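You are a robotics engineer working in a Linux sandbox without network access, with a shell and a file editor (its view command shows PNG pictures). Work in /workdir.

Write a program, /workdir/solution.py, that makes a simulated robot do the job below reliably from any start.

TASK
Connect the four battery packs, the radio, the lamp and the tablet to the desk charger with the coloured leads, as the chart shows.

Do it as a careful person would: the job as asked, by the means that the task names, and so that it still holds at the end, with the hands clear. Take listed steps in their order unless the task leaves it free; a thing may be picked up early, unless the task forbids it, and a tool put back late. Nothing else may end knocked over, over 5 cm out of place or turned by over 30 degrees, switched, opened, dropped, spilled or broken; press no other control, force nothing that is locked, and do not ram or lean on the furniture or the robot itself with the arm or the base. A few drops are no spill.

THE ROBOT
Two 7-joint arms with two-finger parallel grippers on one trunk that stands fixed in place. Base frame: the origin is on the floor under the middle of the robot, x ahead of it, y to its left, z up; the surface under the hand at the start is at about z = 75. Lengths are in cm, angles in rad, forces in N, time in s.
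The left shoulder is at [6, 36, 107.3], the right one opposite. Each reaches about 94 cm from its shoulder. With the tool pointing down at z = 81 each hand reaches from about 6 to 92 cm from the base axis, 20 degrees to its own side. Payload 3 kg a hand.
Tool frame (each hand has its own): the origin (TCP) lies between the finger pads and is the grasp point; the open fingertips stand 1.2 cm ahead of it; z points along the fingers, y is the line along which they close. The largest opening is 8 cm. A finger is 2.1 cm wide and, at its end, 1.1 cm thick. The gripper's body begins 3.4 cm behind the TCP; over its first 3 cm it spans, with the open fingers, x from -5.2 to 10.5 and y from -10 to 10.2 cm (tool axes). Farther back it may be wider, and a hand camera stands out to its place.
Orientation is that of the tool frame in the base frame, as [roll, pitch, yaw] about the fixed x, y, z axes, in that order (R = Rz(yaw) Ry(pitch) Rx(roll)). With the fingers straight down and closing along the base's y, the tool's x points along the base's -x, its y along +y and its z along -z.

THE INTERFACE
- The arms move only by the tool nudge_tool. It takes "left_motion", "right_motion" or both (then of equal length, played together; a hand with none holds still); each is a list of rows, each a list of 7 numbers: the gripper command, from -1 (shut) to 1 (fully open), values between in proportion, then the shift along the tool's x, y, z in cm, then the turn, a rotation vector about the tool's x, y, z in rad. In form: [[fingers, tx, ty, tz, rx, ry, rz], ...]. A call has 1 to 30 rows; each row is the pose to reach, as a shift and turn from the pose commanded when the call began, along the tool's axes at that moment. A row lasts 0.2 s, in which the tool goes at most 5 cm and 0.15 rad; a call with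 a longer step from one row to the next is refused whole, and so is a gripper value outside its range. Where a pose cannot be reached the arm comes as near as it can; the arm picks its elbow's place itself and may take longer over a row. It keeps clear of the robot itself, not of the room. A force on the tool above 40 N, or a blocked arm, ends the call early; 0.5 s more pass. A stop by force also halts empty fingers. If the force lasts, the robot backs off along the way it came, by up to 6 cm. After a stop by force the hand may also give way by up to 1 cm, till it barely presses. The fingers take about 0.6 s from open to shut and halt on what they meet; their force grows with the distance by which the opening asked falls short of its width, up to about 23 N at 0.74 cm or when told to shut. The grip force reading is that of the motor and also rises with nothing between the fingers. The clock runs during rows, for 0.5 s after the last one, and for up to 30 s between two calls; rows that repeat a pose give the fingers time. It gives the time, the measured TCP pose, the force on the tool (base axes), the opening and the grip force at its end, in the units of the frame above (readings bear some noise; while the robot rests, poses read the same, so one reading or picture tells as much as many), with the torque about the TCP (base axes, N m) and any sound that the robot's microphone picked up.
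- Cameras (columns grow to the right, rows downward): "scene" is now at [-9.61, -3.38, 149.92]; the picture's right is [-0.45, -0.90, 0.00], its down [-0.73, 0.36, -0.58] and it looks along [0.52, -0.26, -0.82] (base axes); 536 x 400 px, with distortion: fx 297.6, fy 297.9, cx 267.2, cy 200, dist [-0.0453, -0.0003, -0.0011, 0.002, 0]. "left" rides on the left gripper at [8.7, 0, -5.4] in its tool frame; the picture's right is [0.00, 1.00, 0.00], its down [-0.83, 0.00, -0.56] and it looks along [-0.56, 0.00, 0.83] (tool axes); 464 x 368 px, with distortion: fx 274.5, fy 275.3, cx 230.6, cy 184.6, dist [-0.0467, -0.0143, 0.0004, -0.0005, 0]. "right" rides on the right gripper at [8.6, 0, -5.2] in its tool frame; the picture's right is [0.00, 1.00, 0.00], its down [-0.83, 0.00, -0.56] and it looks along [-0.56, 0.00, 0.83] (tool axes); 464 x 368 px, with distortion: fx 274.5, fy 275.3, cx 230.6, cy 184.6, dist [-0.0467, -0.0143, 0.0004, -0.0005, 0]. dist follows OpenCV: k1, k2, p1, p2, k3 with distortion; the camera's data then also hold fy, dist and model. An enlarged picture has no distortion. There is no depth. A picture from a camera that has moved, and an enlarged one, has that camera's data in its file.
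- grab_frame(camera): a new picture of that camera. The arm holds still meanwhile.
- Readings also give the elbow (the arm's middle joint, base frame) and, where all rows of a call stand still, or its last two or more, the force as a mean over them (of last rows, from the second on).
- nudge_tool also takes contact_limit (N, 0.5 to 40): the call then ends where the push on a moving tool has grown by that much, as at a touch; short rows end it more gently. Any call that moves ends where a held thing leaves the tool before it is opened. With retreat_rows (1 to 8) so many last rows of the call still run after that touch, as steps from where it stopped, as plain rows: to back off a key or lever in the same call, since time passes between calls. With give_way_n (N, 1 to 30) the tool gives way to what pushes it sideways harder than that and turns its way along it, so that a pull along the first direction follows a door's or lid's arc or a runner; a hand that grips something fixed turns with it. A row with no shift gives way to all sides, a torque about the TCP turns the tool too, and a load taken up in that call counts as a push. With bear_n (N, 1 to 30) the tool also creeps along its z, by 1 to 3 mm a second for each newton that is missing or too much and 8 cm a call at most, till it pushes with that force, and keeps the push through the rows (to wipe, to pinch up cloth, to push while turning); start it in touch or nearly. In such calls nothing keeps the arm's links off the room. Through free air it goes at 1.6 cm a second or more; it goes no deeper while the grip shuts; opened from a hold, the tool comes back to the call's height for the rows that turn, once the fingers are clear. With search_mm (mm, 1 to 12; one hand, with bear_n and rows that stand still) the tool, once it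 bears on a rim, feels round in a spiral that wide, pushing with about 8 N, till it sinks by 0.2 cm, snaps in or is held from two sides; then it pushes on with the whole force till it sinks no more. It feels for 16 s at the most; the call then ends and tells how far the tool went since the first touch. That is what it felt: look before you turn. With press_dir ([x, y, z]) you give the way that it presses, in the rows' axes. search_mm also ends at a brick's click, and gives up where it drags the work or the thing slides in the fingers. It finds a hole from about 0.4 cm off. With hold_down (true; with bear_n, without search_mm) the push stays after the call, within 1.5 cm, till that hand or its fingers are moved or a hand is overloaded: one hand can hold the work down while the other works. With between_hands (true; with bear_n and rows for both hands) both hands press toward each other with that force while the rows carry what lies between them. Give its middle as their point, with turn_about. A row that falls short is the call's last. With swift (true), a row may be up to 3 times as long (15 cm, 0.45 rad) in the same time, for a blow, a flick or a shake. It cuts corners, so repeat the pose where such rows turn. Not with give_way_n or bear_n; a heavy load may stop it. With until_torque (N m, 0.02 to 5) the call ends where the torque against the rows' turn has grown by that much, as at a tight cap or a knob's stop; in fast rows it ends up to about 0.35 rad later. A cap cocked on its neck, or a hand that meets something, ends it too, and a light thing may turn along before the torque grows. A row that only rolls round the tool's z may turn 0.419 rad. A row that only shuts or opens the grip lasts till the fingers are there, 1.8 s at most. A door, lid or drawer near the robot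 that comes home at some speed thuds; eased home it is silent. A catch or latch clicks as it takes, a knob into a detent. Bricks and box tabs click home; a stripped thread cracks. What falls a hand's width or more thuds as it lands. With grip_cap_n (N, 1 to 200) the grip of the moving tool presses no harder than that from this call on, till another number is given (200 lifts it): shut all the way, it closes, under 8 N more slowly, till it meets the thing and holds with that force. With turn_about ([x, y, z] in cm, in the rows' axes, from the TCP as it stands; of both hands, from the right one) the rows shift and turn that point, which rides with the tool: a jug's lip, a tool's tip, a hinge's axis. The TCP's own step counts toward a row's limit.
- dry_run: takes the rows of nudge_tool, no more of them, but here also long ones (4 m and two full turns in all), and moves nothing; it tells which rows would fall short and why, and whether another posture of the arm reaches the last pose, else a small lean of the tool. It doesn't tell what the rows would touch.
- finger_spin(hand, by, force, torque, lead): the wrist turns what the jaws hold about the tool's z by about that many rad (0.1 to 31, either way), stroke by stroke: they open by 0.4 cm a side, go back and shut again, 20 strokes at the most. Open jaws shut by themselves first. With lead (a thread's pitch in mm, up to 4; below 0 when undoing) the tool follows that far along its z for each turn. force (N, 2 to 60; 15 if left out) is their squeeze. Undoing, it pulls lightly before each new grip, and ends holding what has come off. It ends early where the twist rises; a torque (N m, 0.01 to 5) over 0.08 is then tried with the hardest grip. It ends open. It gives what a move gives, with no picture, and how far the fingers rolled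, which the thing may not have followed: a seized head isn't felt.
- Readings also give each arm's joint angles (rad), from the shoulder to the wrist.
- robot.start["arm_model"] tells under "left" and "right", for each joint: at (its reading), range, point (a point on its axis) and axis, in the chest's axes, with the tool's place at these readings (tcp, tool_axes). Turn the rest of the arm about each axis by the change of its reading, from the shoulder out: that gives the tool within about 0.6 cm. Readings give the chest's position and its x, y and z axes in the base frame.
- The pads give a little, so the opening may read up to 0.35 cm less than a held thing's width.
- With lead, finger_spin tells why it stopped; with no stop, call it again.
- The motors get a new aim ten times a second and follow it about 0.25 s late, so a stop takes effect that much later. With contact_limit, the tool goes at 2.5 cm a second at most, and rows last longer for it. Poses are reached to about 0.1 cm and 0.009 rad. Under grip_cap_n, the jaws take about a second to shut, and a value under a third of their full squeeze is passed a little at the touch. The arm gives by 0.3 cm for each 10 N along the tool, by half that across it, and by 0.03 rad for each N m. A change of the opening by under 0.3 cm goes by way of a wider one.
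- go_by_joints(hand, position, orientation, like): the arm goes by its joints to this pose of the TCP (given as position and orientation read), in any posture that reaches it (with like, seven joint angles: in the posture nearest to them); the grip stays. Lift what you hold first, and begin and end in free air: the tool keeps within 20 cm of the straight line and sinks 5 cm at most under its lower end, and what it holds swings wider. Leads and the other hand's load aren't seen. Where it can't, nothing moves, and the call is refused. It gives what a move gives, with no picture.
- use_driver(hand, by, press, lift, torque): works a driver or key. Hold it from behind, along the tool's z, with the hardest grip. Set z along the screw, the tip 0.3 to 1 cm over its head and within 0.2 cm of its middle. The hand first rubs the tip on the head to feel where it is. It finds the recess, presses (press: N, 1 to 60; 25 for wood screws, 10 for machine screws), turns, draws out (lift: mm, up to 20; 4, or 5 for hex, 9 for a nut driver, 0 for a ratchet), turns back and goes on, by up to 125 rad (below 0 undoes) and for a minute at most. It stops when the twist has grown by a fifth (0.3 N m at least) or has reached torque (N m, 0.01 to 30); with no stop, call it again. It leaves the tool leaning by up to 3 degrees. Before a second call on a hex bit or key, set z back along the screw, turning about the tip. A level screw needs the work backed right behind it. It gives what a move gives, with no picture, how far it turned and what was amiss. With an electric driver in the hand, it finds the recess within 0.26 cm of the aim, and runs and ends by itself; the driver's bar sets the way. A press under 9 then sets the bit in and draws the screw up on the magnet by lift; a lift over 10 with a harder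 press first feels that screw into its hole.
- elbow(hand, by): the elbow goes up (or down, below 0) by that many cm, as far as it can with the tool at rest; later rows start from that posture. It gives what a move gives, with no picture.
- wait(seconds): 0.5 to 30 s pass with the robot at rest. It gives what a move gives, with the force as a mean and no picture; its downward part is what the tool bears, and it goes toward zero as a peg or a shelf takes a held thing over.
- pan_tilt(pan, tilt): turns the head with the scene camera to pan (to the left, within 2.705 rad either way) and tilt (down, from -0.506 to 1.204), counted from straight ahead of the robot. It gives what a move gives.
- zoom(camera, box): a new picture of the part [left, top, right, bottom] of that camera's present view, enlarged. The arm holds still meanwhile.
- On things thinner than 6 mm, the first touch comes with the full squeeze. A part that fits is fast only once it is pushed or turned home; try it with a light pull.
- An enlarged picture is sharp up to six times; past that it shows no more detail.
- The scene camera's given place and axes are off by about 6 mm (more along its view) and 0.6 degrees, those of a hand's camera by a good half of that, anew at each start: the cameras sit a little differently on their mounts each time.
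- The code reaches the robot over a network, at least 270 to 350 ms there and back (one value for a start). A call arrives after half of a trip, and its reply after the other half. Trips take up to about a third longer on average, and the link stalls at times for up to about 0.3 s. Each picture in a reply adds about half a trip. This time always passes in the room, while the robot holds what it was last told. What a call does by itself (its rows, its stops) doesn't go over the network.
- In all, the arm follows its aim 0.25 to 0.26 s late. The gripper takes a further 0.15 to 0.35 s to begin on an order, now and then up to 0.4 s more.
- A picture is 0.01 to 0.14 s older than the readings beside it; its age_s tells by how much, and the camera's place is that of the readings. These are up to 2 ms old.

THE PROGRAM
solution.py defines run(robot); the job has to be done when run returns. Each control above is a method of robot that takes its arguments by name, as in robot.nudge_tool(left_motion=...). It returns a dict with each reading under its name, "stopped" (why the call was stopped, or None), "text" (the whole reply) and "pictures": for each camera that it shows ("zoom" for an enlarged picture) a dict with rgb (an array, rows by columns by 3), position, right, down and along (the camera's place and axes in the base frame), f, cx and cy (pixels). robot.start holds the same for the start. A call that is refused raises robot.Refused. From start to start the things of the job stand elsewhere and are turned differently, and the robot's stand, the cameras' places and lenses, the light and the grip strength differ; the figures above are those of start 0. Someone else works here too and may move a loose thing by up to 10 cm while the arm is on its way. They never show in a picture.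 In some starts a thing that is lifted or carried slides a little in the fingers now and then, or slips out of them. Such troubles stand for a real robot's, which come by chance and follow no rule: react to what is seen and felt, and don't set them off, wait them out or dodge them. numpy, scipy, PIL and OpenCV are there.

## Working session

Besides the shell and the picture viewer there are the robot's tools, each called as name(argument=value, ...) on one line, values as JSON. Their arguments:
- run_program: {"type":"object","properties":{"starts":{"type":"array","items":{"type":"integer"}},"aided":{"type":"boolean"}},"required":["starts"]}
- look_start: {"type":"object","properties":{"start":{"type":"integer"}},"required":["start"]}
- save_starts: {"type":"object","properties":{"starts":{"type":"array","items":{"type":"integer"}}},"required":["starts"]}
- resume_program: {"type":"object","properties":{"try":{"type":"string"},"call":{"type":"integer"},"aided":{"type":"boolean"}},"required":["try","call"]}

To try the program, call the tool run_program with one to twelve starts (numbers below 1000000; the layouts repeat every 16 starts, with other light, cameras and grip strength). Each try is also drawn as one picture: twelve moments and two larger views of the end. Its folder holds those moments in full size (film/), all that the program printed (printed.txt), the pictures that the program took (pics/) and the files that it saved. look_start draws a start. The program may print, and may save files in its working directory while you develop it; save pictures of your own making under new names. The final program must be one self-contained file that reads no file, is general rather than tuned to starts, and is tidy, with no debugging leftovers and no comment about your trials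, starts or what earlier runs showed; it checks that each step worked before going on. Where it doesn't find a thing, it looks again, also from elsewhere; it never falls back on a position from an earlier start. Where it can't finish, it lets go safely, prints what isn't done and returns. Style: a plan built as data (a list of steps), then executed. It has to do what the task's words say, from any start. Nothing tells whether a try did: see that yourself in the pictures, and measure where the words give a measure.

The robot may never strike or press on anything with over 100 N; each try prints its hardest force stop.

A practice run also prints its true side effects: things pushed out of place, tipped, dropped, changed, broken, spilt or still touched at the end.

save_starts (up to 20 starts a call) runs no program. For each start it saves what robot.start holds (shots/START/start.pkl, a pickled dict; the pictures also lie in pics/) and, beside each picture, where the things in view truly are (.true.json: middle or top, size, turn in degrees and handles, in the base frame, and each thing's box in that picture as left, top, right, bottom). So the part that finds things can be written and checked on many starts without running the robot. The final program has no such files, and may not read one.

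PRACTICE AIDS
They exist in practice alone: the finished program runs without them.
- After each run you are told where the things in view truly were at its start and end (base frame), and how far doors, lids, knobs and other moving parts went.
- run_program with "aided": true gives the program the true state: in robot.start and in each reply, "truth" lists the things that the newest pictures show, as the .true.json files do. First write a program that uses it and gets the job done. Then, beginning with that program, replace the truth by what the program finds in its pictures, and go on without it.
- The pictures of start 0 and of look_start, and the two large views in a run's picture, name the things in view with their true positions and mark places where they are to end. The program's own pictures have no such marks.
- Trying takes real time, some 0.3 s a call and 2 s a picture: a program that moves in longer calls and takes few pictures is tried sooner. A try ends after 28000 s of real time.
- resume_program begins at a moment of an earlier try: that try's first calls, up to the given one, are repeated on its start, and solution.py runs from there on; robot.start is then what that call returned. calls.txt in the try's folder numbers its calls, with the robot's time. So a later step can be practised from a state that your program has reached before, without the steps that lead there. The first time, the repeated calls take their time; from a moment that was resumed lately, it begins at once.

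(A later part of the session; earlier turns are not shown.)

View /workdir/m.png

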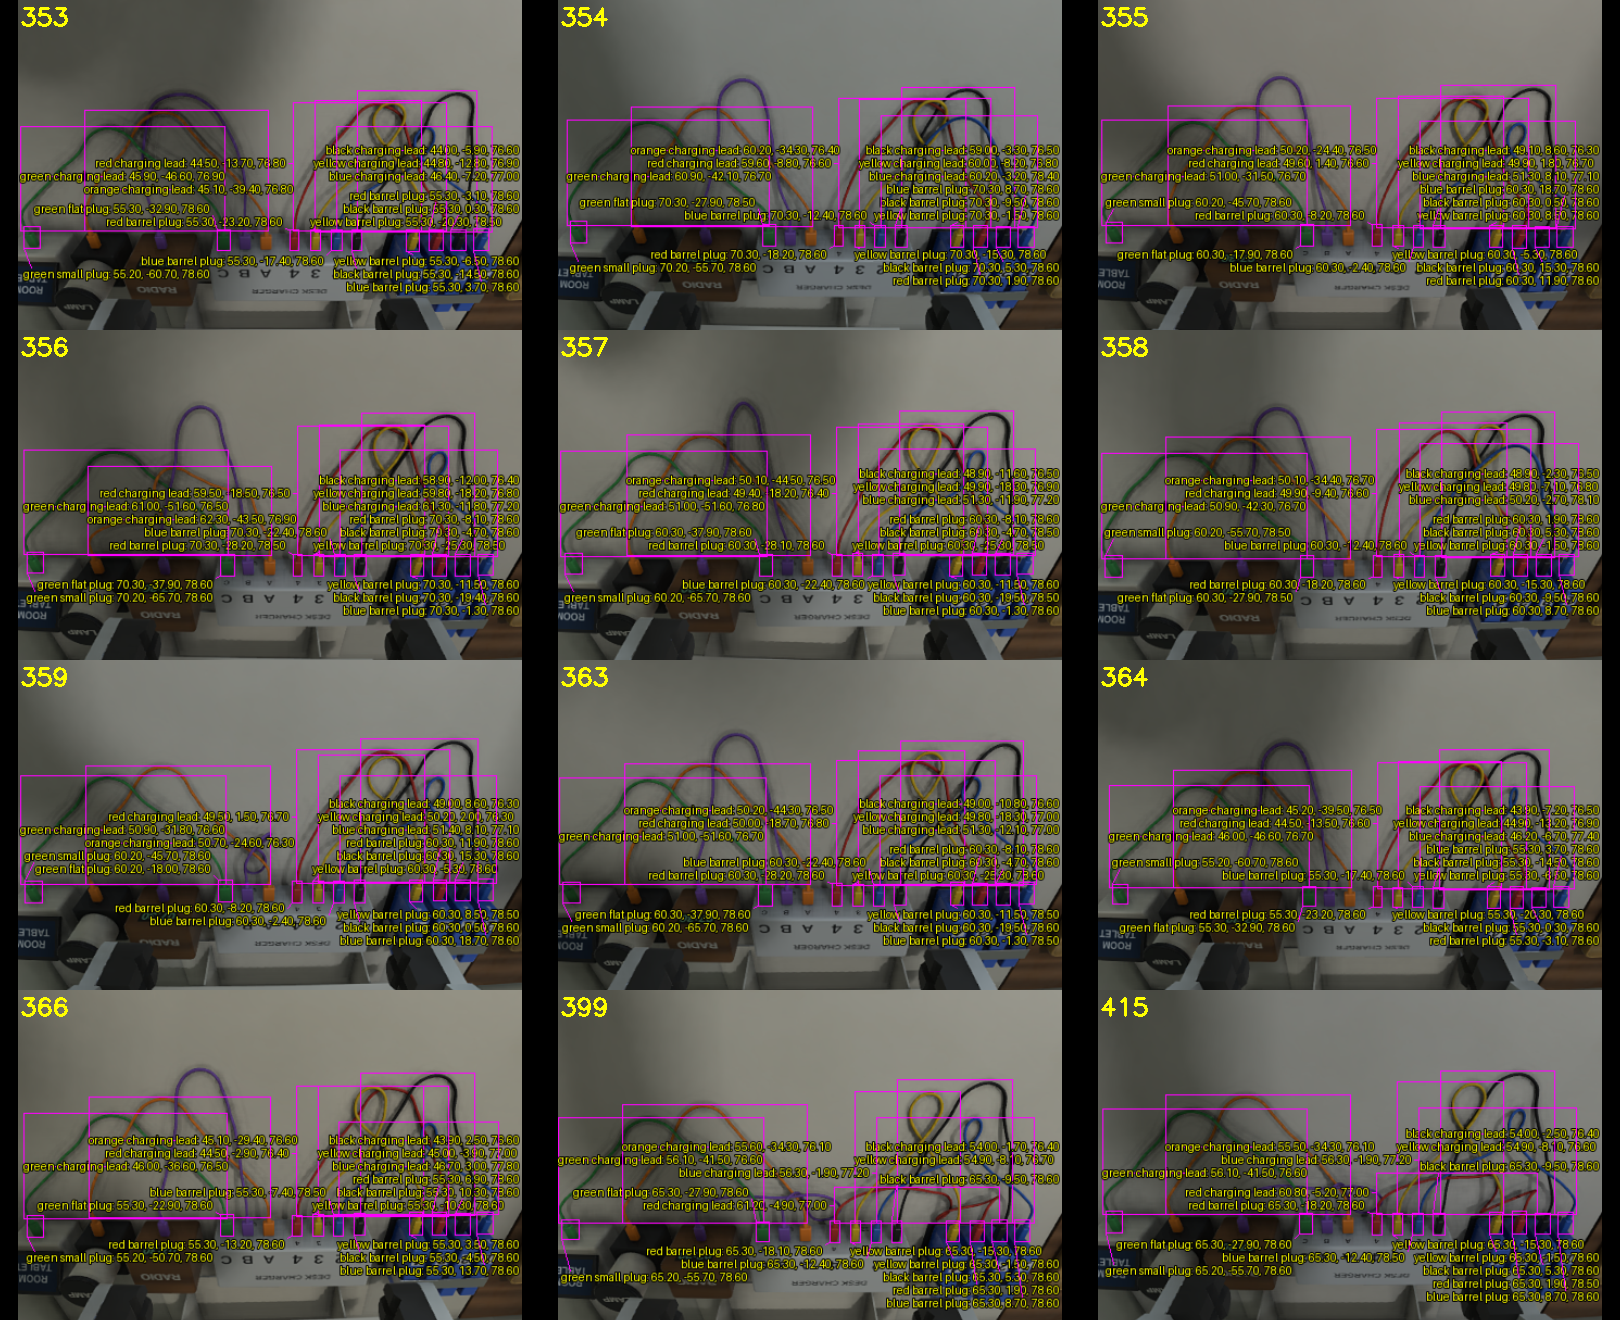

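```bash
cd /workdir && sed -n 1,700p solution.py
```

```text
"""Connects the packs, the radio, the lamp and the tablet to the desk charger, as the chart shows.

The right hand's camera finds the sockets, reads the chart and finds the plugs. The plan is a list of
steps, one for each plug. Lengths are in cm, angles in rad, and places are in the base frame.
"""

import contextlib
import copy
import functools
import itertools
import re
from collections import namedtuple

import cv2
import numpy as np
from scipy import ndimage
from scipy.optimize import least_squares
from scipy.sparse.csgraph import dijkstra
from scipy.spatial import cKDTree
from scipy.spatial.transform import Rotation


PORTS = ("port 1", "port 2", "port 3", "port 4", "port A", "port B", "port C")
DEVICES = ("pack 1", "pack 2", "pack 3", "pack 4", "radio", "lamp", "tablet")
PLUG_FOR = {**dict.fromkeys(PORTS[:4] + DEVICES[:4], "round"),
            **dict.fromkeys(PORTS[4:], "flat"), **dict.fromkeys(DEVICES[4:], "small")}
TABLE = 75.0
FORWARD, LEFT, UP = np.eye(3)


class Trouble(Exception):
    """Something didn't work out as it should."""


class Awkward(Trouble):
    """The arm has no safe way to a pose."""


# ---------------------------------------------------------------- poses

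CAMERA_IN_TOOL = np.array([8.65, 0.0, -5.3])
CAMERA_AXES_IN_TOOL = np.array([[0, 1, 0], [-0.827, 0, -0.5625], [-0.5625, 0, 0.827]]).T
PAD_HALF_WIDTH, PAD_REACH, FINGER_THICKNESS = 1.05, 1.2, 1.2


def grid(xs, ys, zs):
    """All points with these coordinates; an argument that is a single number gives no axis."""
    return np.squeeze(np.stack(np.meshgrid(xs, ys, zs, indexing="ij"), -1))


def turning(axis, angle):
    """The rotation matrices for these angles about a coordinate axis."""
    matrix = np.zeros(np.shape(angle) + (3, 3))
    first, second = (axis + 1) % 3, (axis + 2) % 3
    matrix[..., axis, axis] = 1
    matrix[..., first, first] = matrix[..., second, second] = np.cos(angle)
    matrix[..., second, first], matrix[..., first, second] = np.sin(angle), -np.sin(angle)
    return matrix


def attitude(yaw=0.0, pitch=0.0, roll=0.0):
    """Fingers down, pointing forward by `pitch` and to the right by `roll`, the camera facing `yaw`."""
    return turning(2, yaw) @ turning(0, -roll) @ turning(1, np.pi - pitch)


def heading(yaw):
    return np.stack([np.cos(yaw), np.sin(yaw), np.zeros_like(yaw)], -1)


def angle_between(first, second):
    return Rotation.from_matrix(first.T @ second).magnitude()


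def poses_along(start, waypoints, step):
    """Poses on straight lines through waypoints, each a position or a (position, rotation) pair."""
    poses = [start]
    for waypoint in waypoints:
        origin, axes = poses[-1]
        end, rotation = waypoint if isinstance(waypoint, tuple) else (waypoint, axes)
        shift, turn = np.asarray(end, float) - origin, Rotation.from_matrix(axes.T @ rotation).as_rotvec()
        count = int(max(1, np.ceil(np.linalg.norm(shift) / step), np.ceil(np.linalg.norm(turn) / 0.1)))
        poses += [(origin + shift * k, axes @ Rotation.from_rotvec(turn * k).as_matrix())
                  for k in np.arange(1, count + 1) / count]
    return poses[1:]


def pose_to_see(target, distance, rotation):
    """The hand's pose from which its camera has the target in the picture's middle."""
    return target - rotation @ (CAMERA_IN_TOOL + distance * CAMERA_AXES_IN_TOOL[:, 2]), rotation


# ---------------------------------------------------------------- arm

JOINT_MARGINS = np.array([0.6, 0.5, 0.6, 0.2, 0.45, 0.35, 0.45])
EASY_POSTURE, WRIST = np.array([0.8, 0.3, -0.8, 2.3, 0.4, 0.8, -0.3]), 5
SWING_STEP, SWING_STEPS = 0.15, 24


class Arm:
    """Foresees the arm's postures, many at once; like the robot, it moves the joints as little as it can."""

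    def __init__(self, start, side):
        model, chest = start["arm_model"][side], np.array(start["chest axes"], float)
        self.zero, self.ends = np.array(model["at"], float), np.array(model["range"], float)
        self.points = np.array([*model["point"], model["tcp"]], float) @ chest + start["chest position"]
        self.axes, self.tool = np.array(model["axis"], float) @ chest, (np.array(model["tool_axes"], float) @ chest).T
        self.ends[WRIST, 0] = 0.0  # the hand would flip over if the wrist passed through straight
        self.wall = -np.inf

    def frames(self, postures):
        """The joints' points and axes, and the tool's position and rotation."""
        point, rotation = np.tile(self.points[0], (len(postures), 1)), np.tile(np.eye(3), (len(postures), 1, 1))
        points, axes = [], []
        for link, axis, angle in zip(np.diff(self.points, axis=0), self.axes, (postures - self.zero).T[..., None, None]):
            points.append(point)
            axes.append(rotation @ axis)
            cross = np.cross(np.eye(3), axis)
            rotation = rotation @ (np.eye(3) + np.sin(angle) * cross + (1 - np.cos(angle)) * cross @ cross)
            point = point + rotation @ link
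        return np.stack(points, 1), np.stack(axes, 1), point, rotation @ self.tool

    def toward(self, postures, position, rotation, drift=0.0):
        """One step of the joints toward a pose; `drift` is followed as far as it leaves the tool at rest."""
        points, axes, tool, tool_axes = self.frames(postures)
        rates = np.concatenate([np.cross(axes, tool[:, None] - points) / 30, axes], -1)
        error = np.c_[(position - tool) / 30, np.cross(tool_axes, rotation, axis=-2).sum(-1) / 2]
        error -= ((drift + np.zeros_like(postures))[:, None] @ rates)[:, 0]
        step = rates @ np.linalg.solve(rates.transpose(0, 2, 1) @ rates + 1e-5 * np.eye(6), error[..., None])
        return postures + drift + np.clip(step[..., 0], -0.5, 0.5)

    def track(self, postures, poses):
        """The postures along the poses."""
        way = []
        for pose in poses:
            postures = self.toward(self.toward(postures, *pose), *pose)
            way.append(postures)
        return np.array(way)

    def slack(self, postures):
        """1 or more for a posture well clear of the wall, the trunk and the joints' ends, 0 where it meets one."""
        flat = postures.reshape(-1, 7)
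        points, axes = self.frames(flat)[:2]
        wrist = points[:, 5] + np.multiply.outer((-1, 7), axes[:, 5])
        return np.min([(points[:, 3, 1] - 6 * np.abs(axes[:, 3, 1]) - 7 - self.wall) / 6,
                       (wrist[..., 1].min(0) - 7 - self.wall) / 3,
                       (np.linalg.norm((wrist - points[:, 0])[..., :2], axis=-1).min(0) - 21) / 5,
                       (np.minimum(flat - self.ends[:, 0], self.ends[:, 1] - flat) / JOINT_MARGINS).min(1)],
                      0).reshape(postures.shape[:-1])

    def swings(self, posture):
        """The postures with the same pose of the tool, in a row with this one in its middle."""
        points, axes, tool, tool_axes = self.frames(posture[None])
        free = np.linalg.svd(np.c_[np.cross(axes[0], tool - points[0]), axes[0]])[0][:, -1]
        rows, drift = [np.array([posture, posture])], np.array([-free, free])
        for _ in range(SWING_STEPS):
            drift = SWING_STEP * drift / np.linalg.norm(drift, axis=1, keepdims=True)
            rows.append(self.toward(self.toward(rows[-1], tool, tool_axes, drift), tool, tool_axes))
            drift = rows[-1] - rows[-2]
        rows = np.array(rows)
        return np.r_[rows[:0:-1, 0], rows[:, 1]]

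    def best_swing(self, posture, poses):
        """The postures by which to swing the elbow before going through the poses, and the least slack on the way."""
        slack = self.slack(self.track(posture[None], poses)).min()
        if slack > 1:
            return [], slack
        row = self.swings(posture)
        there = self.slack(row)
        there = np.where(there >= min(0.5, there[SWING_STEPS] - 0.05), np.inf, there - 0.5)
        there = np.r_[np.minimum.accumulate(there[SWING_STEPS::-1])[:0:-1], np.minimum.accumulate(there[SWING_STEPS:])]
        slack = np.minimum(there, ndimage.minimum_filter(self.slack(self.track(row, poses)).min(0), 3))
        steps = np.arange(len(row)) - SWING_STEPS
        best = np.argmax(np.minimum(slack, 1.3) - 0.012 * np.abs(steps) + 0.1 * (steps == 0))
        count = int(np.ceil(abs(steps[best]) / 3))
        return row[np.linspace(SWING_STEPS, best, count + 1)[1:].round().astype(int)], slack[best]

    def easy_posture(self, pose, near):
        """A posture with slack for this pose, not farther than need be from another one."""
        start = [part[0] for part in self.frames(EASY_POSTURE[None])[2:]]
        row = self.swings(self.track(EASY_POSTURE[None], poses_along(start, [pose], 3.0))[-1, 0])
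        return row[np.argmax(np.minimum(self.slack(row), 1) - 0.1 * np.linalg.norm(row - near, axis=1))]


# ---------------------------------------------------------------- hand

GENTLE_GRIP, FULL_GRIP = 7, 200


class Hand:
    """One arm, moved by poses in the base frame."""

    def __init__(self, robot, side):
        self.robot, self.side, self.arm = robot, side, Arm(robot.start, side)
        self.mount = np.zeros(6)
        self.take(robot.start)
        self.aim = self.position, self.rotation
        self.opening = self.width if self.width > 2 else 0.0
        self.sounds, self.heard_pop = [], False

    def take(self, reply):
        self.reply = reply
        self.position = np.array(reply[self.side + "_position"], float)
        self.rotation = Rotation.from_euler("xyz", reply[self.side + "_orientation"]).as_matrix()
        self.width = reply[self.side + "_grip_width"]
        self.force = np.array(reply[self.side + "_contact_force"], float)
        self.joints = np.array(reply[self.side + "_joint angles"], float)

    def order(self, control, **arguments):
        try:
            self.take(control(**arguments))
        except self.robot.Refused as refusal:
            raise Awkward(str(refusal)) from refusal
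        self.sounds += re.findall(r"\w+", " ".join(re.findall(r"heard: (.*)", self.reply["text"])))
        self.heard_pop |= "pop" in self.sounds

    def play(self, poses, **options):
        """One call through the given poses; true if it ran to its end."""
        start, axes = self.aim
        rows = [[min(1.0, self.opening / 4 - 1), *map(float, axes.T @ (position - start)),
                 *map(float, Rotation.from_matrix(axes.T @ rotation).as_rotvec())] for position, rotation in poses]
        self.order(self.robot.nudge_tool, **{self.side + "_motion": rows}, **options)
        self.aim = poses[-1]
        astray = np.linalg.norm(self.position - self.aim[0]) > 0.6 or angle_between(self.rotation, self.aim[1]) > 0.05
        if self.reply["stopped"] or astray or "search_mm" in options:
            self.aim = self.position, self.rotation
        return not (self.reply["stopped"] or astray)

    def follow(self, poses, opening=None, rest=1, **options):
        """Goes through the poses and stays at the last one for `rest` rows; true if it got there."""
        if opening is not None:
            self.opening = float(opening)
        poses = poses + poses[-1:] * rest
        self.sounds = []
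        return all(self.play(poses[first:first + 30], **options) for first in range(0, len(poses), 30))

    def move(self, *waypoints, step=3.0, **options):
        return self.follow(poses_along(self.aim, waypoints, step), **options)

    def reach(self, clear, *waypoints, step=3.0, then=(), **options):
        """Moves to `clear` and on through the waypoints; at `clear` it swings the elbow if they, or `then`, call for it."""
        first = poses_along(self.aim, [clear], step)
        poses = poses_along(first[-1], waypoints, step)
        posture = self.arm.track(self.joints[None], first)[-1, 0]
        swing, slack = self.arm.best_swing(posture, poses + poses_along(poses[-1], then, 3.0))
        if slack < 0.2:
            raise Awkward("the arm can't get there clear of the wall and of itself")
        if len(swing):
            if not self.follow(first, **options):
                return False
            for posture in swing:
                self.go_by_joints(self.aim, posture)
            first = []
        return self.follow(first + poses, **options)

    def go_by_joints(self, pose, posture):
        self.order(self.robot.go_by_joints, hand=self.side, position=pose[0].tolist(), like=posture.tolist(),
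                   orientation=Rotation.from_matrix(pose[1]).as_euler("xyz").tolist())
        self.aim = (self.position, self.rotation) if self.reply["stopped"] else pose

    def shift(self, by, **options):
        return self.move(self.aim[0] + np.asarray(by, float), **options)

    def settle(self, goal=None, **options):
        """Makes up for the little that the hand is off the pose it was sent to, while going on to `goal` if given."""
        (position, rotation), self.aim = self.aim, (self.position, self.rotation)
        return self.move((position if goal is None else goal, rotation), rest=2, **options)

    def grip(self, opening):
        self.move(self.aim[0], opening=opening, rest=4)

    def clasp(self):
        """Shuts the fingers slowly, so that they don't knock away what they meet, then with their full force."""
        for force in (GENTLE_GRIP, FULL_GRIP):
            self.move(self.aim[0], opening=0, rest=4, grip_cap_n=force)

    def fingers(self):
        """The corners of both pads and both fingers' shanks, in the base frame."""
        inner = self.width / 2
        pad = grid([-1.1, 1.1], [inner, inner + 1.45], [-1.3, 1.25]).reshape(-1, 3)
        shank = np.r_[grid([-1.1, 1.1], [inner + 0.5, inner + 1.5], 0).reshape(-1, 3),
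                      grid([-1.3, 1.3], [inner + 0.5, inner + 4.2], -3.5).reshape(-1, 3)]
        return [self.position + (part * (1, side, 1)) @ self.rotation.T for part in (pad, shank) for side in (1, -1)]

    def picture(self, target=None, span=None):
        """A picture from the hand's camera: all of it, or enlarged to `span` cm around a target."""
        if target is None:
            picture = self.robot.grab_frame(camera=self.side)["pictures"][self.side]
        else:
            lens = self.robot.start["pictures"][self.side]
            size = np.array(lens["rgb"].shape[1::-1], float)
            seen = ((target - self.position) @ self.rotation - CAMERA_IN_TOOL) @ CAMERA_AXES_IN_TOOL
            half = size / 2 * np.clip(span * lens["f"] / seen[2] / size[0], 1 / 6, 1)
            middle = np.clip(seen[:2] / seen[2] * lens["f"] + (lens["cx"], lens["cy"]), half, size - half)
            box = [int(edge) for edge in (*(middle - half), *(middle + half))]
            picture = self.robot.zoom(camera=self.side, box=box)["pictures"]["zoom"]
        view = View(picture, self.mount, self.fingers())
        return view


# ---------------------------------------------------------------- pictures

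class View:
    """A picture with its camera; `mount` corrects its given place and axes, `hidden` are hulls to ignore."""

    def __init__(self, picture, mount, hidden):
< truncated lines 306-416 >
...):
        off = np.abs((hue - middle + 180) % 360 - 180)
        masks[colour] = (np.clip((saturation / full - 0.2) / 0.6, 0, 1) * np.clip((reach - off) / 4 + 0.5, 0, 1)
                         * np.clip((chroma - 0.05) / 0.05, 0, 1))
    masks["black"] = np.clip((0.52 - value) / 0.24, 0, 1) * np.clip((0.13 - chroma) / 0.05, 0, 1)
    return masks


# ---------------------------------------------------------------- sockets

SOCKET_OPENINGS = {"round": (0.62, 0.62), "flat": (1.32, 0.54), "small": (0.93, 0.37)}
FACE_STEP = 0.025


def socket_filters(kind):
    """Averaging kernels for the four sides of a socket's light rim and three parts of its dark inside."""
    width, height = SOCKET_OPENINGS[kind]
    y, z = np.meshgrid(np.arange(-36, 37) * FACE_STEP, np.arange(-20, 21) * FACE_STEP, indexing="ij")
    if kind == "round":
        outside, sideways = np.hypot(y, z) - width / 2, np.abs(y) > np.abs(z)
    else:
        beyond_y, beyond_z = np.abs(y) - width / 2, np.abs(z) - height / 2
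        outside, sideways = np.maximum(beyond_y, beyond_z), beyond_y > beyond_z
    rim, inside = (outside > 0.01) & (outside < 0.09), outside < -0.06
    third = (width - 0.12) / 6
    rims = [rim & sideways & (y > 0), rim & sideways & (y < 0), rim & ~sideways & (z > 0), rim & ~sideways & (z < 0)]
    insides = [inside & (y > third), inside & (y < -third), inside & (np.abs(y) <= third)]
    edge = np.exp(-((outside - 0.05) / 0.04) ** 2) - np.exp(-((outside + 0.05) / 0.04) ** 2)
    return [[(m / m.sum()).astype(np.float32) for m in part] for part in (rims, insides)] + [edge - edge.mean()]


def spot_sockets(view, face_x, y_range, z_range):
    """The sockets that one picture shows on the upright plane through the devices' faces."""
    ys, zs = np.arange(*y_range, FACE_STEP), np.arange(*z_range, FACE_STEP)
    ys = ys[view.sample(grid(face_x, ys, zs[[0, -1]]))[1].any(1) & (np.abs(ys - view.position[1]) < 28)]
    if len(ys) < 100:
        return []
    face, seen = view.sample(grid(face_x, ys, zs))
    seen = ndimage.minimum_filter(seen, (73, 41), mode="constant")
    light = np.log(face.mean(-1) + 6)
    found = []
    for kind in SOCKET_OPENINGS:
        rims, insides, edge = socket_filters(kind)
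        score = (np.min([cv2.filter2D(light, -1, k) for k in rims], 0)
                 - np.max([cv2.filter2D(light, -1, k) for k in insides], 0)) * seen
        sharp = cv2.filter2D(light, -1, edge.astype(np.float32))
        for i, j in peaks(score, 0.18, 25):
            near = sharp[i - 4:i + 5, j - 4:j + 5]
            di, dj = ndimage.center_of_mass(np.maximum(near - 0.8 * near.max(), 0) + 1e-9)
            point = np.array([face_x, ys[i] + (di - 4) * FACE_STEP, zs[j] + (dj - 4) * FACE_STEP])
            around = np.concatenate([face[i - 36:i - 30, j - 8:j + 9], face[i + 31:i + 37, j - 8:j + 9]])
            found.append({"kind": kind, "score": score[i, j], "point": point, "view": view,
                          "pixel": view.project(point), "face": np.median(around, (0, 1))})
    found.sort(key=lambda s: -s["score"])
    return [s for n, s in enumerate(found) if all(np.linalg.norm(s["point"] - t["point"]) > 0.9 for t in found[:n])]


# ---------------------------------------------------------------- survey

def group_sightings(sightings, scatter):
    """Sightings of one socket each, at most `scatter` apart, from left to right; all sockets lie at one height."""
    heights, scores = np.array([[s["point"][2], s["score"]] for s in sightings]).T
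    row = max(heights, key=lambda z: scores[np.abs(heights - z) < 0.35].sum())
    groups = []
    for sighting in sorted(sightings, key=lambda s: -s["score"]):
        if abs(sighting["point"][2] - row) < 0.7:
            group = next((g for g in groups if abs(g[0]["point"][1] - sighting["point"][1]) < 1.3), None)
            if group is None:
                groups.append([sighting])
            elif group[0]["kind"] == sighting["kind"] and np.linalg.norm(group[0]["point"] - sighting["point"]) < scatter:
                group.append(sighting)
    return sorted((g for g in groups if len(g) > 1 and g[0]["score"] > 0.28), key=lambda g: -g[0]["point"][1])


def calibrate(groups, mount):
    """The camera's mount and the sockets' places that explain all sightings best."""
    by_view = {}
    for number, group in enumerate(groups):
        for sighting in group:
            by_view.setdefault(sighting["view"], []).append((number, sighting["pixel"]))

    def misfit(unknowns):
        places = unknowns[6:].reshape(-1, 3)
        parts = [unknowns[:3] / 0.8, unknowns[3:6] / 0.012, (places[:, 0] - places[:, 0].mean()) / 0.1]
        for view, seen in by_view.items():
            view.set_mount(unknowns[:6])
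            points, pixels = places[[n for n, _ in seen]], np.array([p for _, p in seen])
            distance = np.linalg.norm(points - view.position, axis=1)[:, None]
            parts.append(((view.project(points) - pixels) / view.focal * distance).ravel() / 0.02)
        return np.concatenate(parts)

    unknowns = np.r_[mount, np.ravel([np.mean([s["point"] for s in g], 0) for g in groups])]
    scale = np.r_[[0.1] * 3, [0.005] * 3, [0.1] * 3 * len(groups)]
    for loss in ("soft_l1", "cauchy"):
        fit = least_squares(misfit, unknowns, loss=loss, x_scale=scale)
        unknowns = fit.x
    misfit(unknowns)
    return unknowns[:6], unknowns[6:].reshape(-1, 3)


def name_sockets(groups, places):
    """Names by kind, order and the colour of the face around them; None unless all stand out clearly."""
    counts = {"pack": 4, "port": 4, "usb": 3, "radio": 1, "lamp": 1, "tablet": 1}
    found = {owner: [] for owner in counts}
    faces = [np.median([s["face"] for s in group], 0) for group in groups]
    for group, place, face in zip(groups, places, faces):
        if group[0]["kind"] == "round":
            owner = "pack" if face[2] > 1.5 * face[0] else "port"
        elif group[0]["kind"] == "flat":
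            owner = "usb"
        elif face[0] > 1.6 * face[2]:
            owner = "radio"
        else:
            owner = "lamp" if face.mean() < 0.5 * np.max(np.mean(faces, 1)) else "tablet"
        found[owner].append((sum(s["score"] for s in group), place))
    chosen = []
    for owner, count in counts.items():
        ranked = sorted(found[owner], key=lambda socket: -socket[0])
        if len(ranked) < count or len(ranked) > count and ranked[count][0] > 0.6 * ranked[count - 1][0]:
            return None
        row = sorted((place for _, place in ranked[:count]), key=lambda place: -place[1])
        if count > 1 and np.ptp(np.diff(row, axis=0)[:, 1]) > 0.3:
            return None
        chosen += row
    return dict(zip(DEVICES[:4] + PORTS + DEVICES[4:], chosen))


def find_packs(view):
    """The middle of the blue battery packs' front edge, roughly; None if they aren't in the picture."""
    red, green, blue = np.moveaxis(view.rgb, -1, 0)
    mask = ((blue > 1.5 * red) & (blue > 1.3 * green) & (blue > 35)).astype(np.uint8)
    mask = cv2.morphologyEx(mask, cv2.MORPH_OPEN, np.ones((3, 3)))
    mask = cv2.morphologyEx(mask, cv2.MORPH_CLOSE, np.ones((9, 9)))
    _, labels, stats, _ = cv2.connectedComponentsWithStats(mask)
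    for label in 1 + np.argsort(-stats[1:, cv2.CC_STAT_AREA])[:3]:
        rows, cols = np.nonzero(labels == label)
        points = view.on_plane(np.c_[cols, rows], 2, TABLE + 0.5)
        front = np.percentile(points[:, 0], 3)
        right, left = np.percentile(points[points[:, 0] < front + 2.5, 1], [3, 97])
        if 10 < left - right < 16 and rows.min() > 3:
            return np.array([front - 0.3, (left + right) / 2, TABLE])
    return None


# ---------------------------------------------------------------- chart

def chart_row(masks, colours_at):
    """The seven colours of a row from left to right; black takes the place that the others leave."""
    order = sorted(colours_at, key=lambda colour: colours_at[colour][0])
    spots = np.array([colours_at[colour] for colour in order])
    gaps = np.diff(spots[:, 0])
    pitch = np.median(gaps)
    if np.ptp(spots[:, 1]) > 0.8 * pitch or gaps.min() < 0.7 * pitch or gaps.max() > 2.4 * pitch:
        return None
    free = np.nonzero(gaps > 1.5 * pitch)[0] + 1
    if len(free) == 0:
        darkness = ndimage.uniform_filter(masks["black"], int(pitch))
        first, last = ndimage.map_coordinates(darkness, (spots[[0, -1]] + [(-pitch, 0), (pitch, 0)]).T, order=0)
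        free = [0] * int(first > 3 * last + 0.01) + [len(order)] * int(last > 3 * first + 0.01)
    return order[:free[0]] + ["black"] + order[free[0]:] if len(free) == 1 else None


def read_chart(view, middle):
    """{colour: (port, device)} from the chart, whose upper row is the ports and lower row the devices."""
    step = 0.1
    sheet, seen = view.sample(grid(middle[0], middle[1] + np.arange(28, -28, -step), middle[2] + np.arange(16, -12, -step)))
    light = sheet[seen].mean(-1)
    masks = colour_masks(sheet * seen[..., None] + 255.0 * ~seen[..., None],
                         np.median(sheet[seen][light >= np.percentile(light, 70)], 0))
    upper, lower = {}, {}
    for colour in HUES:
        mask = masks[colour] > 0.35
        labels, count = ndimage.label(ndimage.binary_dilation(mask, iterations=12))
        if count == 0:
            return None
        across, down = np.nonzero(mask & (labels == 1 + np.argmax(ndimage.sum(mask, labels, range(1, count + 1)))))
        top, bottom = np.percentile(down, [0.5, 99.5])
        if (bottom - top) * step < 9:
            return None
        for row, chosen in ((upper, down < top + 2.3 / step), (lower, down > bottom - 3.2 / step)):
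            row[colour] = np.array([np.percentile(at[chosen], [4, 96]).mean() for at in (across, down)])
    upper, lower = chart_row(masks, upper), chart_row(masks, lower)
    if upper is None or lower is None or set(upper[:4]) != set(lower[:4]):
        return None
    return {colour: (PORTS[upper.index(colour)], DEVICES[lower.index(colour)]) for colour in COLOURS}


# ---------------------------------------------------------------- plugs

# length, width and height of the body, length of the metal tip
PLUG_SIZES = {"round": (2.4, 1.1, 1.1, 0.9), "flat": (2.3, 1.6, 0.9, 0.95), "small": (2.3, 1.3, 0.9, 0.7),
              "cable": (2.8, 0.4, 0.4, 0.0)}
BOOT_LENGTH, CABLE_RADIUS, BODY_ROUNDING = 0.95, 0.2, 0.2
MAP_STEP = 0.1

# how much deeper than it is a plug seems to sit in its socket, as the face hides or adds to its outline
SEEMS_DEEPER = {"round": 0.12, "flat": -0.02, "small": -0.02}

# how far a plug's pose may be off before a picture: along, aside, up, roll, pitch, yaw
LYING = np.array([1.0, 1.0, 0.1, 0.06, 0.05, 0.5])
LEANING = np.array([1.0, 1.0, 0.5, 0.4, 0.2, 0.5])
HELD = np.array([0.25, 0.04, 0.4, 0.02, 0.2, 0.02])
SEATED = np.array([0.6, 0.3, 0.05, 0.03, 0.03, 0.3])


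class Plug:
    """A plug's pose: `front` is the middle of its body's front, the first of its `axes` points along the tip.

    `spin` turns the body of a round plug about its tip, which makes no difference to the socket. Of a fitted
    plug, `overlap` tells how well it agrees with what the pictures show; `match` also counts how much they show.
    """

    def __init__(self, colour, kind, front, axes, spin=0.0):
        self.colour, self.kind, self.front, self.axes, self.spin = colour, kind, front, axes, spin
        self.overlap = self.match = 0.0
        self.length, self.width, self.height, self.tip = PLUG_SIZES[kind]
        self.yaw, self.roll = np.arctan2(axes[1, 0], axes[0, 0]), -np.arctan2(axes[2, 1], axes[2, 2])
        self.pitch, self.tilted = np.arcsin(axes[2, 0]), kind != "round" and abs(self.roll) > 0.2
        self.middle = self.point(-self.length / 2)

    def point(self, along):
        return self.front + along * self.axes[:, 0]

    def at(self, front, axes):
        return Plug(self.colour, self.kind, front, axes, self.spin)

    def moved(self, by):
        return self.at(self.front + self.axes @ by[:3], self.axes @ Rotation.from_rotvec(by[3:]).as_matrix())

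    def seen_from(self, position, rotation):
        """The plug in the frame of a hand with this pose."""
        return self.at((self.front - position) @ rotation, rotation.T @ self.axes)

    def carried_by(self, position, rotation):
        """A held plug in the base frame, for this pose of the hand."""
        return self.at(position + rotation @ self.front, rotation @ self.axes)

    def hand_pose(self, front, axes):
        """The pose of the hand that puts a held plug there."""
        rotation = axes @ self.axes.T
        return front - rotation @ self.front, rotation

    def corners(self, margin=0.0):
        half = np.array([self.length, self.width, self.height]) / 2 + margin
        return self.middle + grid(*np.outer(half, [-1, 1])).reshape(-1, 3) @ (self.axes @ turning(0, self.spin)).T

    def parts(self):
        """Body, boot and the cable's beginning, each as the points of a convex core and a radius around it."""
        ring = np.roll(heading(np.arange(8) * np.pi / 4), 1, -1) @ self.axes.T
        rear, end = self.point(-self.length), self.point(-self.length - BOOT_LENGTH)
        return [(self.corners(-BODY_ROUNDING), BODY_ROUNDING), (np.r_[rear + 0.38 * ring, end + 0.26 * ring], 0.0),
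                (np.array([end, end - self.axes[:, 0]]), CABLE_RADIUS)]


def level(yaw=0.0, pitch=0.0, roll=0.0):
    """The axes of a plug that was level and pointed ahead, after the hand has turned it by these angles."""
    return attitude(yaw, pitch, roll) @ attitude().T


def hull_distance(points, corners):
    """Signed distance of plane points from the convex hull of `corners`."""
    start = corners[cv2.convexHull(corners.astype(np.float32), returnPoints=False)[:, 0]]
    ex, ey = (np.roll(start, -1, 0) - start).T[..., None]
    dx, dy = points[:, 0] - start[:, :1], points[:, 1] - start[:, 1:]
    along = np.clip((dx * ex + dy * ey) / (ex * ex + ey * ey + 1e-9), 0, 1)
    distance = np.sqrt(((dx - along * ex) ** 2 + (dy - along * ey) ** 2).min(0))
    side = dx * ey - dy * ex
    return np.where((side < 0).all(0) | (side > 0).all(0), -distance, distance)


class Outline:
    """What a picture shows within `reach` of a plug, on a plane through it that faces the camera."""

    STEP = 0.06

    def __init__(self, view, plug, reach):
        self.eye, self.centre = view.position, plug.middle
        self.sight = (self.centre - self.eye) / np.linalg.norm(self.centre - self.eye)
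        across = np.cross(view.axes[:, 1], self.sight)
        across /= np.linalg.norm(across)
        self.plane = np.array([across, np.cross(self.sight, across)])
        solid = np.concatenate([self.flatten(core)[0] for core, _ in plug.parts()[:2]])
        spans = [np.arange(low - reach - 0.2, high + reach + 0.2, self.STEP) for low, high in zip(solid.min(0), solid.max(0))]
        flat = np.stack(np.meshgrid(*spans, indexing="ij"), -1)
        own, seen = view.sample(self.centre + flat @ self.plane, view.masks[plug.colour])
```

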